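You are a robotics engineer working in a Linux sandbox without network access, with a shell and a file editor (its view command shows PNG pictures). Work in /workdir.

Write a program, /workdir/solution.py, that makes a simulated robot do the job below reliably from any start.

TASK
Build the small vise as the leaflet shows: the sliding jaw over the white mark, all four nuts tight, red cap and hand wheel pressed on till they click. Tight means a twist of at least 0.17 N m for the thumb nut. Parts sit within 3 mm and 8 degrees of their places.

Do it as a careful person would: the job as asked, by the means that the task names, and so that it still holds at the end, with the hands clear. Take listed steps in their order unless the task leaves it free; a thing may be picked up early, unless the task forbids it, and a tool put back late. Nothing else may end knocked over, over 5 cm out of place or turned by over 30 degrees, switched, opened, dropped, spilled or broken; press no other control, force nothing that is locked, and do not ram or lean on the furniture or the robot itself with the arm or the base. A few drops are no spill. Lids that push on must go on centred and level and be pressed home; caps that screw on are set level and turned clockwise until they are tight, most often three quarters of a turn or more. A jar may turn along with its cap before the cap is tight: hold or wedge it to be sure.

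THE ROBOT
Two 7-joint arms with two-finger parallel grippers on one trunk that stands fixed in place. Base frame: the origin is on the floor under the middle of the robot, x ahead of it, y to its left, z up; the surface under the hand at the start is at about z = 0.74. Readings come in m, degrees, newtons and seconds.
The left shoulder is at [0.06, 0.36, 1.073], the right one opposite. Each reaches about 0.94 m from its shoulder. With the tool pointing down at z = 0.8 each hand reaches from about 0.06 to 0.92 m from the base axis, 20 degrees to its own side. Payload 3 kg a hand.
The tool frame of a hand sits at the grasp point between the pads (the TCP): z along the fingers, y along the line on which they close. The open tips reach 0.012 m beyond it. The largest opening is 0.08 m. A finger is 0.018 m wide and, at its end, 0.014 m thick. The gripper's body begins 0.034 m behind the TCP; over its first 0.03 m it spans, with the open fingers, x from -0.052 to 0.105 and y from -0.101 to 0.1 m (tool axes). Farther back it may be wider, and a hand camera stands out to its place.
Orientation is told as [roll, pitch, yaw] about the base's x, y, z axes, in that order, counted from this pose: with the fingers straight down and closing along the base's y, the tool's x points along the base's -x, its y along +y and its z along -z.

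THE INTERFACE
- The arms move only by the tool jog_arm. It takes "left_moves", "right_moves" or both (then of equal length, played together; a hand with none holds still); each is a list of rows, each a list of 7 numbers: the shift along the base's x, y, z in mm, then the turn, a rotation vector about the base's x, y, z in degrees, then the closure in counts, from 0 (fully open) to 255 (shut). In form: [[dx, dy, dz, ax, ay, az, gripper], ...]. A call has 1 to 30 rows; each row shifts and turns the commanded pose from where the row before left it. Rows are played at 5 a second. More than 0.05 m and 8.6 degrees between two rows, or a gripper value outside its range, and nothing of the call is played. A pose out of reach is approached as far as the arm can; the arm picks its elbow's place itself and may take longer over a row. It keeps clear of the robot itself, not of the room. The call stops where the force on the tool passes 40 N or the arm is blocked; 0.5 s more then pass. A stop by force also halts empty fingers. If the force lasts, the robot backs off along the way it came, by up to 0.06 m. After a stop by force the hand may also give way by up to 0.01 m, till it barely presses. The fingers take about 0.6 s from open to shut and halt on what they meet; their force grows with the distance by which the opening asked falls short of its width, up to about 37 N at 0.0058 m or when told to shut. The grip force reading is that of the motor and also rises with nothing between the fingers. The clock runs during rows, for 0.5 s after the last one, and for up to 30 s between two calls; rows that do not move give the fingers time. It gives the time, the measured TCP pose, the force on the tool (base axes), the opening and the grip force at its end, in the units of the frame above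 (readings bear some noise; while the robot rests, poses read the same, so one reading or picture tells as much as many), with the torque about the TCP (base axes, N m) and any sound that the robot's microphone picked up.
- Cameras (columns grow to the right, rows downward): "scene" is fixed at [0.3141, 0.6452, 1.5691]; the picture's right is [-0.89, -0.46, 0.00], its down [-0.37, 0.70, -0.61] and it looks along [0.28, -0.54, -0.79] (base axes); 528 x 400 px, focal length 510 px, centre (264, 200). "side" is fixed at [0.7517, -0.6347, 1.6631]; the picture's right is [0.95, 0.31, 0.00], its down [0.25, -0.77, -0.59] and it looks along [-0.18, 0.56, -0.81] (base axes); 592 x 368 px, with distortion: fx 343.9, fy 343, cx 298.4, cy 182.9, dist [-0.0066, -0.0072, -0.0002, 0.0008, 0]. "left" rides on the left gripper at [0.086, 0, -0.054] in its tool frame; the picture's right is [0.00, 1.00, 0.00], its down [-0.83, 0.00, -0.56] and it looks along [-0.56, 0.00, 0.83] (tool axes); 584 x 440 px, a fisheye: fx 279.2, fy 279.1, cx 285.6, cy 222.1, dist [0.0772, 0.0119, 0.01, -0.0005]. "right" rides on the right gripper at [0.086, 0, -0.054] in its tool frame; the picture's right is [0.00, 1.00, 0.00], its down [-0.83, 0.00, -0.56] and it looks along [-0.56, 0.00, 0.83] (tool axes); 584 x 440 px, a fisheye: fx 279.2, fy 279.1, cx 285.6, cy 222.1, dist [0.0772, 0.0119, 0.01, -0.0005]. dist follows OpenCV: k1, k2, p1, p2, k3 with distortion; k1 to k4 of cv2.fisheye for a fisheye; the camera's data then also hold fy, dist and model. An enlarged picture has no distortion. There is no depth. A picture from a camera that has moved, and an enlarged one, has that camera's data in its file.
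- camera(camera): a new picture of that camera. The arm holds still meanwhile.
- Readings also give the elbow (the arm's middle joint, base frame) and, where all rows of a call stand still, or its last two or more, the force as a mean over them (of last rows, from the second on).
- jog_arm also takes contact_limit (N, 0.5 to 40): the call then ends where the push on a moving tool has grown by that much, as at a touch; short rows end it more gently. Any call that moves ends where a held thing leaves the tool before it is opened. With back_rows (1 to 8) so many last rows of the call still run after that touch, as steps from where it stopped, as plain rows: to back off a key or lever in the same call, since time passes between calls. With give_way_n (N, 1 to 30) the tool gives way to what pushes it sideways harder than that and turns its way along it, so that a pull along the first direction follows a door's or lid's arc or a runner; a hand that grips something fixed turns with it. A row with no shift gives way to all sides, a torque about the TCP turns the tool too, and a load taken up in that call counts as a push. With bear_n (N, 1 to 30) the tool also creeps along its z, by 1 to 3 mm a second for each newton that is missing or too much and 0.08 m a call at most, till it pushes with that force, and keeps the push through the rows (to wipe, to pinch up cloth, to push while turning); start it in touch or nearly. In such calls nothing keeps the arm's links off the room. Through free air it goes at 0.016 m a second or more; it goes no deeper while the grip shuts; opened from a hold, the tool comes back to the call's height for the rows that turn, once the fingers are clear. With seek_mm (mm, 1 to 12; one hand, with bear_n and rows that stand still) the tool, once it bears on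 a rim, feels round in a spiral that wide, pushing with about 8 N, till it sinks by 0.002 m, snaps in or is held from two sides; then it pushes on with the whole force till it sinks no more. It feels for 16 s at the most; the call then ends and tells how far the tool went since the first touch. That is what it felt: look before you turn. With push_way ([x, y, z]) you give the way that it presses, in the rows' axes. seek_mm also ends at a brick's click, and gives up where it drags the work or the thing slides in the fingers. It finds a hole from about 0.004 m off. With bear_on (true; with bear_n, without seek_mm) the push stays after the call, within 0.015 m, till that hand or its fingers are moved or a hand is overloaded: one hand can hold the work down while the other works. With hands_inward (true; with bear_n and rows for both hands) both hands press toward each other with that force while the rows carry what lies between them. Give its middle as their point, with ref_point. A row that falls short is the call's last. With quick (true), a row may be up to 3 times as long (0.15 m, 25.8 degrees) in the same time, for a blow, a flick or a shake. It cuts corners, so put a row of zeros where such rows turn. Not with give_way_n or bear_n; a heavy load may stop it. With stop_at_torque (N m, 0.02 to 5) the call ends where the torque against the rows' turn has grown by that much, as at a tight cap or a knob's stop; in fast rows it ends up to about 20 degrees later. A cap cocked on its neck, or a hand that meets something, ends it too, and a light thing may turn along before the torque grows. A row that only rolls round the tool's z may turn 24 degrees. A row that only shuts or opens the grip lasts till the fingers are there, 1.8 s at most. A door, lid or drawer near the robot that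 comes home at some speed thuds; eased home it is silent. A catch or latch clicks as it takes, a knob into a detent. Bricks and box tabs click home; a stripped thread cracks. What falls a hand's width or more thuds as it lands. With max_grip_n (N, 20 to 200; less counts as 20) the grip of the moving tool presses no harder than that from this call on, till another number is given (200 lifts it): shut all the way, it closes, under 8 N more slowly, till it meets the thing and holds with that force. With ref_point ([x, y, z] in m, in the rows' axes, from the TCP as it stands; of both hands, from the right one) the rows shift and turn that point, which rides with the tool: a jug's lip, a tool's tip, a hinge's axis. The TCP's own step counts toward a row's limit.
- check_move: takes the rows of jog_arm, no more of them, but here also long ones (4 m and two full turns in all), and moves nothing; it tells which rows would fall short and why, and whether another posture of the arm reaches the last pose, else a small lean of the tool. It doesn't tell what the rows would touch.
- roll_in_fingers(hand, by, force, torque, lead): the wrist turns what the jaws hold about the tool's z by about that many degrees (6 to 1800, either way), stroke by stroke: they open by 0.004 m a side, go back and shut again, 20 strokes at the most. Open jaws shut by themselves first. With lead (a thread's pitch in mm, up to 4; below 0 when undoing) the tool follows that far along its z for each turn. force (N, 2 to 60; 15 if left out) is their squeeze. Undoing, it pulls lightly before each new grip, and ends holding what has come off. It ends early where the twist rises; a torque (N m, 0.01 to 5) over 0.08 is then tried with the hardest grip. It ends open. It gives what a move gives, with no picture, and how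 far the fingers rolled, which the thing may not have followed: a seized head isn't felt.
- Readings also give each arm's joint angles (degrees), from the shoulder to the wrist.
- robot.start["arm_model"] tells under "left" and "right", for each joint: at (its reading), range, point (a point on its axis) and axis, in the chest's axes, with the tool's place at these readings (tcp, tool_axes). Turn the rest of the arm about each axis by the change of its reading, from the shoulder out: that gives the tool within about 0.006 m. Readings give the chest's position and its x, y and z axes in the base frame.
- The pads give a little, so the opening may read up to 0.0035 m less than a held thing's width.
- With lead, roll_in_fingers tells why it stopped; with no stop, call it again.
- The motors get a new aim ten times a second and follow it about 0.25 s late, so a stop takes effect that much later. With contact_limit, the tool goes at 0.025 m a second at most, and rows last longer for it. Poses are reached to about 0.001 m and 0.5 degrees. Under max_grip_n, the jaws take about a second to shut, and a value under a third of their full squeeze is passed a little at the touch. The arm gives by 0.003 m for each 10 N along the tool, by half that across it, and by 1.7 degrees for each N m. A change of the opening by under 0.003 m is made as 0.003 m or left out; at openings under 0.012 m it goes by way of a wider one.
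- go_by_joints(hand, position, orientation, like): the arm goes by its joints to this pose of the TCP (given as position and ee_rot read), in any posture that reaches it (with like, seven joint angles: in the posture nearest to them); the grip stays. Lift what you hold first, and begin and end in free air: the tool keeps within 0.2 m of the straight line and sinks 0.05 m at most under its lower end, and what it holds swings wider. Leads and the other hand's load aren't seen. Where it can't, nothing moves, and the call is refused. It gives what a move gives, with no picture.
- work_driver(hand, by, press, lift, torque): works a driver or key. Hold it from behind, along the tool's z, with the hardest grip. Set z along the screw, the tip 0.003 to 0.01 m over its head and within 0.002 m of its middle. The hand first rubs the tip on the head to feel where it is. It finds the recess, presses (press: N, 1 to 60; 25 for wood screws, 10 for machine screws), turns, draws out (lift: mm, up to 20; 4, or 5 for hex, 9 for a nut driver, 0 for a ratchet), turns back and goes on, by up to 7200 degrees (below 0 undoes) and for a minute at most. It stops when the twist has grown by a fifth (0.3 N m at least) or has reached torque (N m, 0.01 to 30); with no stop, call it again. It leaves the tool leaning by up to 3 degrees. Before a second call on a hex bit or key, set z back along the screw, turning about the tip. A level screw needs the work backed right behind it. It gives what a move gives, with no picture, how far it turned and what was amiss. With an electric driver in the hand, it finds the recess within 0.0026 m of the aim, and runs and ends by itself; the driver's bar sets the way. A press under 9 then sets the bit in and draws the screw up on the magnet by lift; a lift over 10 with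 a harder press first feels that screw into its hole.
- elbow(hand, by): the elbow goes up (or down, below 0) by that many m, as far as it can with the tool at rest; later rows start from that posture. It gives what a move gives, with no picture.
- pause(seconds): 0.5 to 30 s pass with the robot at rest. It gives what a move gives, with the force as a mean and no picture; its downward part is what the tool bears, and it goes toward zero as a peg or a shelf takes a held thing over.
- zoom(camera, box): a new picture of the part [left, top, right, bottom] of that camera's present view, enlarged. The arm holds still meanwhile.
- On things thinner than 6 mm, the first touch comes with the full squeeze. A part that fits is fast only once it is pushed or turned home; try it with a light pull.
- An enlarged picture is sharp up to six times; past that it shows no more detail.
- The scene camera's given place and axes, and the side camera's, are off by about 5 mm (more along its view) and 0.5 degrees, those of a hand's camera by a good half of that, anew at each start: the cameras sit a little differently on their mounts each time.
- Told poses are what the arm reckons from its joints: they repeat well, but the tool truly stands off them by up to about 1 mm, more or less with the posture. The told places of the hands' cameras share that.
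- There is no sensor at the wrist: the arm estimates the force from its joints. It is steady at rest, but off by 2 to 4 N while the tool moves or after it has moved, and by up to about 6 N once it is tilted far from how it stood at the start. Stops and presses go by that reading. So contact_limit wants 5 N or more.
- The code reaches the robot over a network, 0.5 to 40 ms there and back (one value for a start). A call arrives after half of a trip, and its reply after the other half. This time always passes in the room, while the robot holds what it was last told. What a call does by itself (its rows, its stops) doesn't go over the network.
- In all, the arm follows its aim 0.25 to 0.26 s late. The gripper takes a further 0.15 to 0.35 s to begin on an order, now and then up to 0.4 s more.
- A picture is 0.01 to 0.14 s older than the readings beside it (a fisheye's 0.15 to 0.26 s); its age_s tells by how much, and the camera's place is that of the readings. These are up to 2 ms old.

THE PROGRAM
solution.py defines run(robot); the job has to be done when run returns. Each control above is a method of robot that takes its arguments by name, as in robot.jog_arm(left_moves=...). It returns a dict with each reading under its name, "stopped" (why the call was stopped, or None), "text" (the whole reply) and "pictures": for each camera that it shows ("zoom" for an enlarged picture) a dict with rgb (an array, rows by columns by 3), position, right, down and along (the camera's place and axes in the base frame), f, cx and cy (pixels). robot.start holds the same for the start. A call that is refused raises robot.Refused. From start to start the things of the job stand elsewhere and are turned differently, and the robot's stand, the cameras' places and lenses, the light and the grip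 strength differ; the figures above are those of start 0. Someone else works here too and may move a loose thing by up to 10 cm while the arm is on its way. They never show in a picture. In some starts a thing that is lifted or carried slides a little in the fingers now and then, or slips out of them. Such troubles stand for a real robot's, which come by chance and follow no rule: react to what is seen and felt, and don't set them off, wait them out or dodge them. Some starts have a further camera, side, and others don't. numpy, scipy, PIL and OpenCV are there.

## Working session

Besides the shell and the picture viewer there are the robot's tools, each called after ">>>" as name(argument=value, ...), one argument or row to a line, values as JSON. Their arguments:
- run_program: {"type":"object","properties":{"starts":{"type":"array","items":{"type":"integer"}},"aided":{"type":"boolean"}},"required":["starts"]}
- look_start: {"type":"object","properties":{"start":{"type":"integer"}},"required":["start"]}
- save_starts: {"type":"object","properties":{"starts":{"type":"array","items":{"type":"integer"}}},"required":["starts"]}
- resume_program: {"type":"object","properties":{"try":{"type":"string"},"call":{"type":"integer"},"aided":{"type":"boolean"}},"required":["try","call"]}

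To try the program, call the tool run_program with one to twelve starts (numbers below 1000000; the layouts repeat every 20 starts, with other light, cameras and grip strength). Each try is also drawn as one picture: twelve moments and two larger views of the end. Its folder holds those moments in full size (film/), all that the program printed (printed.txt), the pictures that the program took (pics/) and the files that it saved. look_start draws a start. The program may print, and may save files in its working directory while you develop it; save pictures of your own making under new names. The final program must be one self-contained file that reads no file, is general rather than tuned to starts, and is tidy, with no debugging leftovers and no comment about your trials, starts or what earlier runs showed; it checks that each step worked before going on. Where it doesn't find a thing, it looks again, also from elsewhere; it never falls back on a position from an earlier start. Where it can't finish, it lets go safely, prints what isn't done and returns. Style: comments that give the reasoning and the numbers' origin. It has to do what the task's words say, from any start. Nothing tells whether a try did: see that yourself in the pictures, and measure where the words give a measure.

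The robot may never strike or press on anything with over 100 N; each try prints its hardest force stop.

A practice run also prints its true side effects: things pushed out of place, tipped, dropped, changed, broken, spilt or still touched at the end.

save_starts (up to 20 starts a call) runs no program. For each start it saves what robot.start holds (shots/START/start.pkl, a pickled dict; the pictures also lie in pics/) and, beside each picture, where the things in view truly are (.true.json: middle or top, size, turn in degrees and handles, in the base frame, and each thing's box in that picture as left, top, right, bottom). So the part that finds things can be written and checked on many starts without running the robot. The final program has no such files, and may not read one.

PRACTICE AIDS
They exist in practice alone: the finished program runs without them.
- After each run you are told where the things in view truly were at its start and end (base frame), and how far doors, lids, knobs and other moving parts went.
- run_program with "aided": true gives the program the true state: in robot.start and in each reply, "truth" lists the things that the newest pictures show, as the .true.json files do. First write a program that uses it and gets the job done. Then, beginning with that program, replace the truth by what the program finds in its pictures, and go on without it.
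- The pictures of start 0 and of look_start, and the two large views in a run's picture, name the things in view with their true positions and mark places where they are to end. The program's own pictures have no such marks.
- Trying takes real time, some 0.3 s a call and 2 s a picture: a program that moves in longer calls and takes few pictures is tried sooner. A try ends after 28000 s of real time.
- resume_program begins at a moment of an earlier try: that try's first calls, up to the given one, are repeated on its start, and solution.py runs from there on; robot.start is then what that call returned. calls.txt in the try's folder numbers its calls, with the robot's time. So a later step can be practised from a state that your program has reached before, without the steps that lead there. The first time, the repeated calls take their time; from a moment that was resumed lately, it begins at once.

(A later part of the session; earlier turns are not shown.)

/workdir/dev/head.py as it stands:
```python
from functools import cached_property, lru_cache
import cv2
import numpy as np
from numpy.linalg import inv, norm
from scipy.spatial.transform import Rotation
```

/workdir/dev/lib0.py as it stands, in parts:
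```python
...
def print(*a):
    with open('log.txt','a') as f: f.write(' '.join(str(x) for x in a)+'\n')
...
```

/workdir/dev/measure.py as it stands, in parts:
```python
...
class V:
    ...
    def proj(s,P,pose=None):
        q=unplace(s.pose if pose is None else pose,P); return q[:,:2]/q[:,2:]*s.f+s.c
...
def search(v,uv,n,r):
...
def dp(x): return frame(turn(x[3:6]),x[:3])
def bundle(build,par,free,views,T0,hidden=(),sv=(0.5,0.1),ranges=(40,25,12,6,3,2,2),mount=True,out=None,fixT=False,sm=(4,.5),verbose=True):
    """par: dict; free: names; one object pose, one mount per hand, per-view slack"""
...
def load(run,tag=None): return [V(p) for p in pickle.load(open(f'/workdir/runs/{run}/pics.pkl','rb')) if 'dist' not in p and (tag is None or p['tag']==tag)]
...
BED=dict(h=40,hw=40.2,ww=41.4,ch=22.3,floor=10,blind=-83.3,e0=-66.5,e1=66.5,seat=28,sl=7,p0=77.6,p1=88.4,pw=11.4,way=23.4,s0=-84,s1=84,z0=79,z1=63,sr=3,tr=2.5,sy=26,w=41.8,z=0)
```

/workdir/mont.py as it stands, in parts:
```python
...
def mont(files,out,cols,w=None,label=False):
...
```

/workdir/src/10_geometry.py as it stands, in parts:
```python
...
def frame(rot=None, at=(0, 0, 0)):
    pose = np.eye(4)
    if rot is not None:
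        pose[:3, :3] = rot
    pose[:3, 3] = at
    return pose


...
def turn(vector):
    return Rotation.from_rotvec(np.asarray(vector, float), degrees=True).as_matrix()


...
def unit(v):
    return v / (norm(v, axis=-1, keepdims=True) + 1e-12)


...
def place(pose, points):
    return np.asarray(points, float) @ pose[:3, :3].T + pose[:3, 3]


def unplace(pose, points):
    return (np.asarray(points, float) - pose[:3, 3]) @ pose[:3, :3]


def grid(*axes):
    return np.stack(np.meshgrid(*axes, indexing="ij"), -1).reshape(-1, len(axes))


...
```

View /workdir/pics/m.png

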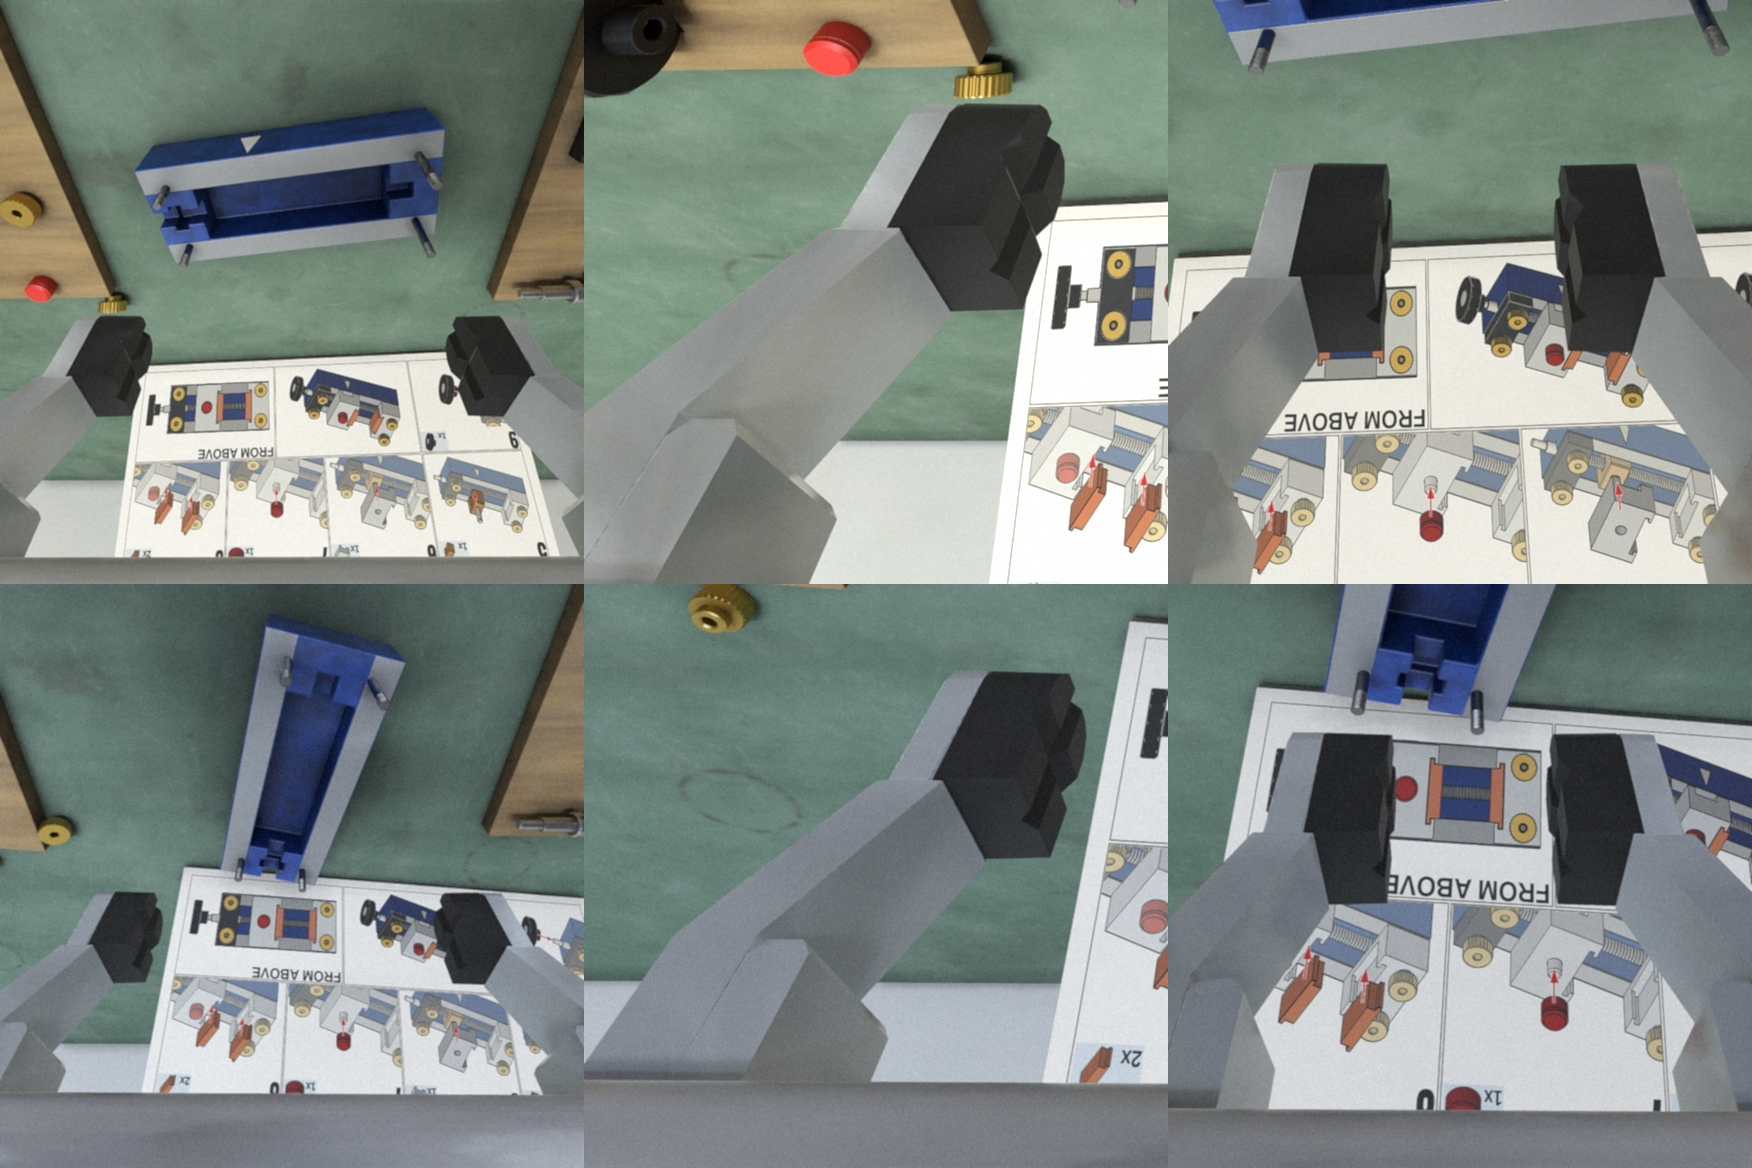

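```bash
cd /workdir && cat > dev/m6.py <<'E'
exec(open('/workdir/dev/measure.py').read())
import os
runs={'010_start4':(472,-30,-81),'010_start10':(535,30,-14),'010_start12':(510,-81,-143)}
if not os.path.exists('/tmp/mounts.pkl'):
    vs=load('004_start11')
    T,C,p,x=bundle(bed,BED,[k for k in BED if k!='z'],vs[1:],frame(turn(-25*Z),(505,42,740)),ranges=(30,20,12,8,6,6,4,3,2,2))
    M={'bed':p}
    for run,t in runs.items():
        for hand in ('left','right'):
            vs=[v for v in load(run,'bed') if v.p['hand']==hand]
            T,C,_,x=bundle(bed,p,[],vs,frame(turn(t[2]*Z),(*t[:2],740)),ranges=(20,12,6,3,2,2),verbose=False)
            M[run,hand]=(x[6:12],T,C); print(run,hand,x[6:12],T[:3,3])
    pickle.dump(M,open('/tmp/mounts.pkl','wb'))
M=pickle.load(open('/tmp/mounts.pkl','rb'))
CAM=frame(np.array([[0,1,0],[-.8274,0,-.5617],[-.5617,0,.8274]]).T,(86,0,-54))
u,_,vt=np.linalg.svd(CAM[:3,:3]); CAM[:3,:3]=u@vt
def get(run,tag,hand): return [v for v in load(run,tag) if v.p['hand']==hand][0]
if __name__=='__main__':
    a=get('010_start4','fingerA','left'); b=get('010_start4','fingers2','left'); c=CAM@dp(M['010_start4','left'][0])
    pa=dict(A=(373,106),B=(461,106),C=(306,228),D=(364,310),E=(441,308),F=(328,109),G=(259,229))
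    pl=dict(A=(148,164),B=(219,164),C=(122,275),D=(150,351),E=(217,349),F=(110,168),G=(79,277))
    pr=dict(A=(468,165),B=(392,165),C=(497,276),D=(464,353),E=(396,352),F=(510,169),G=(542,278))
    for k in pa:
        f=lambda q: np.r_[a.proj(np.array([[q[0],-40-q[1],q[2]]]),c)[0]-pa[k],b.proj(np.array([[q[0],-11.7-q[1],q[2]]]),c)[0]-pl[k],b.proj(np.array([[q[0],11.7+q[1],q[2]]]),c)[0]-pr[k]]
        r=least_squares(f,[0,0,0]); print(k,r.x,r.fun)
    def onplane(v,uv,x):
        d=c[:3,:3]@np.r_[(np.array(uv)-v.c)/v.f,1]; q=c[:3,3]+d*(x-c[0,3])/d[0]; return q
    for uv,x in (((221,478),-9),((99,411),9),((151,420),10.5),((250,517),-10.5),((0,490),10),((30,584),10.5),((225,584),-10.5),((319,229),9)): q=onplane(a,uv,x); print(uv,q[0],-q[1]-40,q[2])
    # white mark
    v=get('010_start4','fingers','left'); vs=[v for v in load('010_start4','bed') if v.p['hand']=='left']; _,T,C=M['010_start4','left']
    for v,cc in zip(vs,C):
        e=unplace(T,cc[:3,3])
        if e[1]>-80: continue
        g=grid(np.arange(-100,100,.25),[-42],np.arange(0,42,.25)); uv=v.proj(place(T,g),cc).astype(np.float32).reshape(800,-1,2)
        im=cv2.remap(v.rgb,uv[...,0],uv[...,1],cv2.INTER_LINEAR).reshape(-1,3); m=(im[:,0]>100)&(g[:,2]>5)&(g[:,2]<38)&(abs(g[:,0])<70)
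        print('mark',g[m].mean(0),g[m].min(0),g[m].max(0))
    print(M['bed'])
E
python dev/m6.py
```

```text
median px 0.26 n 4231 pose [505.82  42.08 740.98] [ -0.05  -0.21 -25.46]
mount [ 1.76 -0.17 -0.85  0.11  0.02  0.12] [0. 0. 0. 0. 0. 0.] view rms [0.25 0.44 0.64 0.05 0.06 0.07]
h=39.55(0.11)  hw=40.16(0.11)  ww=41.19(0.04)  ch=21.90(0.05)  floor=10.59(0.25)  blind=-82.85(0.11)  e0=-66.72(0.07)  e1=66.77(0.06)  seat=27.52(0.15)  sl=7.15(0.03)  p0=78.23(0.12)  p1=88.42(0.11)  pw=11.32(0.07)  way=23.11(0.03)  s0=-84.33(0.06)  s1=83.67(0.06)  z0=77.31(0.15)  z1=61.41(0.15)  sr=2.89(0.02)  tr=2.48(0.03)  sy=26.14(0.03)  w=41.79(0.05)
010_start4 left [-3.02  0.15  6.49 -0.07  0.32 -0.14] [470.88 -30.75 741.38]
010_start4 right [-2.61  0.46  0.83  0.08 -0.13  0.49] [471.49 -29.77 742.13]
010_start10 left [ 0.17  1.98 -0.65  0.28  0.05 -0.46] [534.77  28.47 741.7 ]
010_start10 right [-1.45 -0.54 -1.62 -0.15 -0.28 -0.28] [534.58  28.69 741.97]
010_start12 left [-1.15 -3.63 -0.11 -0.02  0.03  0.33] [510.74 -80.64 740.71]
010_start12 right [-0.01  1.46  2.6   0.17 -0.18 -0.01] [510.22 -80.9  743.03]
A [9.59 9.24 8.37] [ 0.49 -0.66  1.98  0.76  2.53 -0.03]
B [ 6.81  0.1  10.56] [ 0.88 -0.62  3.56  0.79  4.54 -0.09]
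C [ 9.75  9.34 -6.83] [ 0.93 -0.84  3.76  1.02  4.81 -0.07]
D [-5.97  7.85 -7.54] [ 0.87  0.32  3.53  0.97  4.51 -1.3 ]
E [-6.96 -0.38 -6.88] [ 0.95  0.5   3.82  1.32  4.87 -1.84]
F [ 9.78 14.24  7.67] [ 0.07  0.18  0.27  0.27  0.35 -0.47]
G [ 9.31 14.35 -6.76] [ 0.66 -0.09  2.65  0.62  3.39 -0.5 ]
(221, 478) -9.0 16.609030372879275 -21.913725844854184
(99, 411) 9.0 19.12255186691013 -22.607288623318457
(151, 420) 10.5 13.235559716901165 -23.783795751037335
(250, 517) -10.5 12.81251780263014 -24.54324250135058
(0, 490) 10.0 22.117064602389092 -28.21753450287972
(30, 584) 10.5 15.03517120403157 -33.70223889012791
(225, 584) -10.5 12.35437768853356 -29.345330767740364
(319, 229) 9.0 8.484519462749788 -6.588493091976829
mark [ 24.34 -42.    19.18] [ 17.5 -42.   10.5] [ 31.25 -42.    35.25]
mark [ 23.71 -42.    18.8 ] [ 16.25 -42.     9.25] [ 30.5  -42.    36.25]
{'h': np.float64(39.54642213959734), 'hw': np.float64(40.157401654659886), 'ww': np.float64(41.18734202953439), 'ch': np.float64(21.89860392006337), 'floor': np.float64(10.592885014759272), 'blind': np.float64(-82.85340958957862), 'e0': np.float64(-66.72269373775043), 'e1': np.float64(66.76542055317643), 'seat': np.float64(27.52019721407413), 'sl': np.float64(7.148447406335633), 'p0': np.float64(78.22801799831696), 'p1': np.float64(88.41967646868537), 'pw': np.float64(11.316037080925044), 'way': np.float64(23.10901305791563), 's0': np.float64(-84.32718679954695), 's1': np.float64(83.66846039149425), 'z0': np.float64(77.3131205315286), 'z1': np.float64(61.40954844362856), 'sr': np.float64(2.8869168410673134), 'tr': np.float64(2.479219247730424), 'sy': np.float64(26.141061890410334), 'w': np.float64(41.78712263463724), 'z': 0}
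```

```bash
cd /workdir && cat > dev/m7.py <<'E'
__name__='x'
exec(open('/workdir/dev/m6.py').read())
L=np.array([[(9.5,1.5,8.5),(9.5,13,8.3)],[(9.5,9.3,7.5),(9.5,9.3,-6)],[(8.5,9.2,-6.8),(-6,7.9,-7.5)],[(-7,7.3,-7),(-7,1,-7)],[(9.5,14.3,7),(9.4,14.3,-6)],
 [(9,14.6,-7.5),(9,19,-22)],[(-8,8.6,-8.5),(-9,16.3,-21.5)],[(9.3,14,-6.8),(9.6,10,-6.8)],[(19,0,-35),(19,45,-35)]],float)
keys=[(r,h) for r in runs for h in ('left','right')]
obsv=[(i,get(r,t,h)) for i,(r,h) in enumerate(keys) for t in ('fingers','fingerA','fingerB','fingers2')]
NL=L.size
s=np.linspace(.04,.96,14)[None,:,None]
def pts(L,gap):
    P=(L[:,:1]*(1-s)+L[:,1:]*s); D=np.repeat(unit(L[:,1:]-L[:,:1]),14,1)
    P=P.copy(); P[:-1,:,1]+=gap/2; P=P.reshape(-1,3); D=D.reshape(-1,3)
    return np.r_[P,P*[1,-1,1]],np.r_[D,D*[1,-1,1]]
x=np.zeros(NL+36+6)
def cam(x,i): return CAM@dp(M[keys[i]][0]+x[NL+6*i:][:6])
def gp(x,i,v): return v.p['gap']*1000+x[NL+36+i] if 'gap' in v.p else 80
for r in (20,14,10,7,5,4,3,2,2):
    O=[]
    for i,v in obsv:
        P,D=pts(L+x[:NL].reshape(L.shape),gp(x,i,v)); c=cam(x,i); uv=v.proj(P,c); t=unit(v.proj(P+.1*D,c)-uv); n=np.c_[-t[:,1],t[:,0]]
        d,ok=search(v,uv,n,r); ok&=(uv>5).all(1)&(uv<578).all(1); O.append((ok,n[ok],(uv+n*d[:,None])[ok]))
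    sig=np.r_[[1.]*NL,np.tile([.5]*3+[.1]*3,6),[.3]*6]
    def res(x): return np.concatenate([np.sum((v.proj(pts(L+x[:NL].reshape(L.shape),gp(x,i,v))[0][ok],cam(x,i))-m)*n,1) for (i,v),(ok,n,m) in zip(obsv,O)])
    for k in range(2):
        r0=res(x); J=np.array([(res(x+1e-4*e)-r0)/1e-4 for e in np.eye(len(x))]).T; w=1/(1+(r0/(.25*r+.2))**2)/(1+.3*r)**2/4
        x-=np.linalg.solve(J.T@(J*w[:,None])+np.diag(sig**-2.),J.T@(w*r0)+x/sig**2)
print(np.median(abs(res(x))),len(r0)); print((L+x[:NL].reshape(L.shape)).reshape(-1,6)); print(x[NL:NL+36].reshape(6,6),x[NL+36:])
ims=[]
for i,v in obsv[:4]+obsv[-4:]:
    im=v.rgb[:,:,::-1].copy()
    for u in v.proj(pts(L+x[:NL].reshape(L.shape),gp(x,i,v))[0],cam(x,i)): cv2.circle(im,(int(u[0]*16),int(u[1]*16)),16,(0,0,255),-1,cv2.LINE_AA,4)
    ims.append(im)
mont(ims,'pics/m.png',4,340)
E
python dev/m7.py
```

```text
0.23054494892162927 3757
[[  9.55   1.5    8.67   9.71  12.99   8.75]
 [  9.55   9.46   7.5    9.67   9.41  -6.  ]
 [  8.51   8.05  -6.83  -6.     7.99  -6.91]
 [ -7.07   7.3   -6.97  -6.98   1.    -6.83]
 [  9.33  14.44   7.     9.6   14.39  -6.  ]
 [  9.86  16.16  -7.37   8.66  18.17 -22.08]
 [ -8.32   8.86  -8.32  -9.49  16.43 -21.38]
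 [  9.77  14.02  -6.88   9.9   10.01  -6.97]
 [ 17.97   0.   -36.05  18.21  45.   -36.12]]
[[ 0.51 -0.14 -0.04  0.   -0.01  0.02]
 [-0.43  0.04 -0.07 -0.01 -0.03 -0.21]
 [-0.01 -0.29  0.36 -0.02  0.04  0.15]
 [-0.   -0.1   0.06 -0.03  0.05  0.14]
 [-0.02  0.39 -0.51  0.01 -0.03 -0.04]
 [-0.15 -0.18  0.23  0.04 -0.   -0.11]] [ 0.12  0.12 -0.01 -0.02  0.01 -0.  ]
```

View /workdir/pics/m.png

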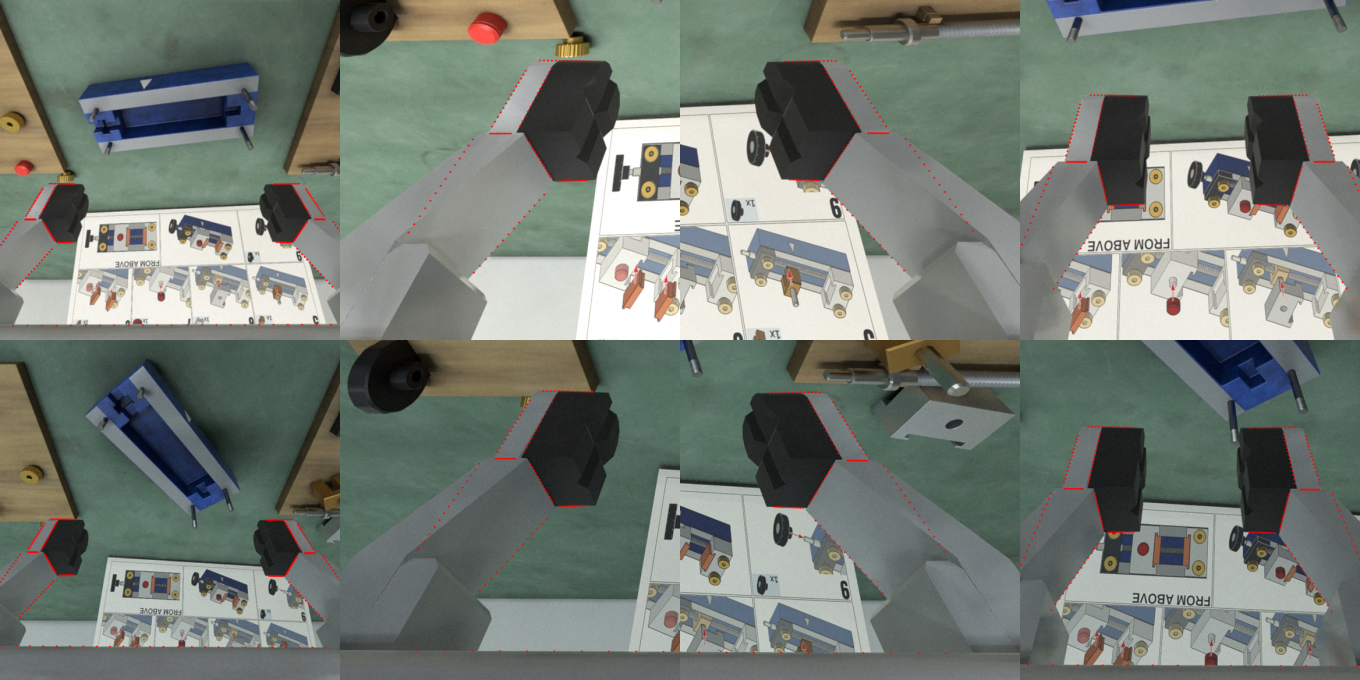

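```bash
cd /workdir
cat > /tmp/a.py <<'E'
exec(open('/workdir/dev/measure.py').read())
vs=load('004_start11')
mont([v.rgb[:,:,::-1].copy() for v in vs[2:]],'pics/m.png',4,400)
E
python /tmp/a.py; grep -h -i -A3 "check" runs/00[789]*/log.txt runs/00[789]*/printed.txt 2>/dev/null | head -20; python - <<'E'
import json,glob,numpy as np
P={}
for s in range(20):
    for f in glob.glob(f'/workdir/shots/{s}/pics/*.true.json'):
        for t in json.load(open(f))['things']:
            P.setdefault(t['name'],set()).add(tuple(t['centre']))
for k,v in P.items():
    v=np.array(list(v)); print(k,len(v),v.min(0),v.max(0))
E
```

```text
blue vise bed 20 [ 0.456 -0.201  0.779] [0.716 0.065 0.779]
vise spindle 20 [0.507 0.106 0.77 ] [0.769 0.324 0.77 ]
bronze saddle 20 [0.403 0.03  0.773] [0.787 0.394 0.789]
fixed jaw 20 [0.32  0.205 0.764] [0.555 0.425 0.771]
sliding jaw 20 [0.338 0.088 0.755] [0.677 0.307 0.771]
spindle keep 20 [0.32  0.017 0.747] [0.635 0.229 0.763]
copper jaw face 40 [0.33  0.023 0.746] [0.827 0.409 0.768]
thumb nut 80 [ 0.293 -0.559  0.747] [ 0.774 -0.106  0.763]
retaining cap 20 [ 0.313 -0.428  0.747] [ 0.716 -0.176  0.763]
hand wheel 20 [ 0.515 -0.487  0.774] [ 0.755 -0.27   0.774]
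fittings board 13 [ 0.49  -0.437  0.748] [ 0.668 -0.236  0.748]
jaw board 19 [0.407 0.111 0.754] [0.669 0.316 0.754]
yellow polishing cloth 5 [0.53  0.337 0.759] [0.63  0.537 0.759]
vise leaflet 3 [ 0.752 -0.087  0.873] [0.902 0.102 0.873]
```

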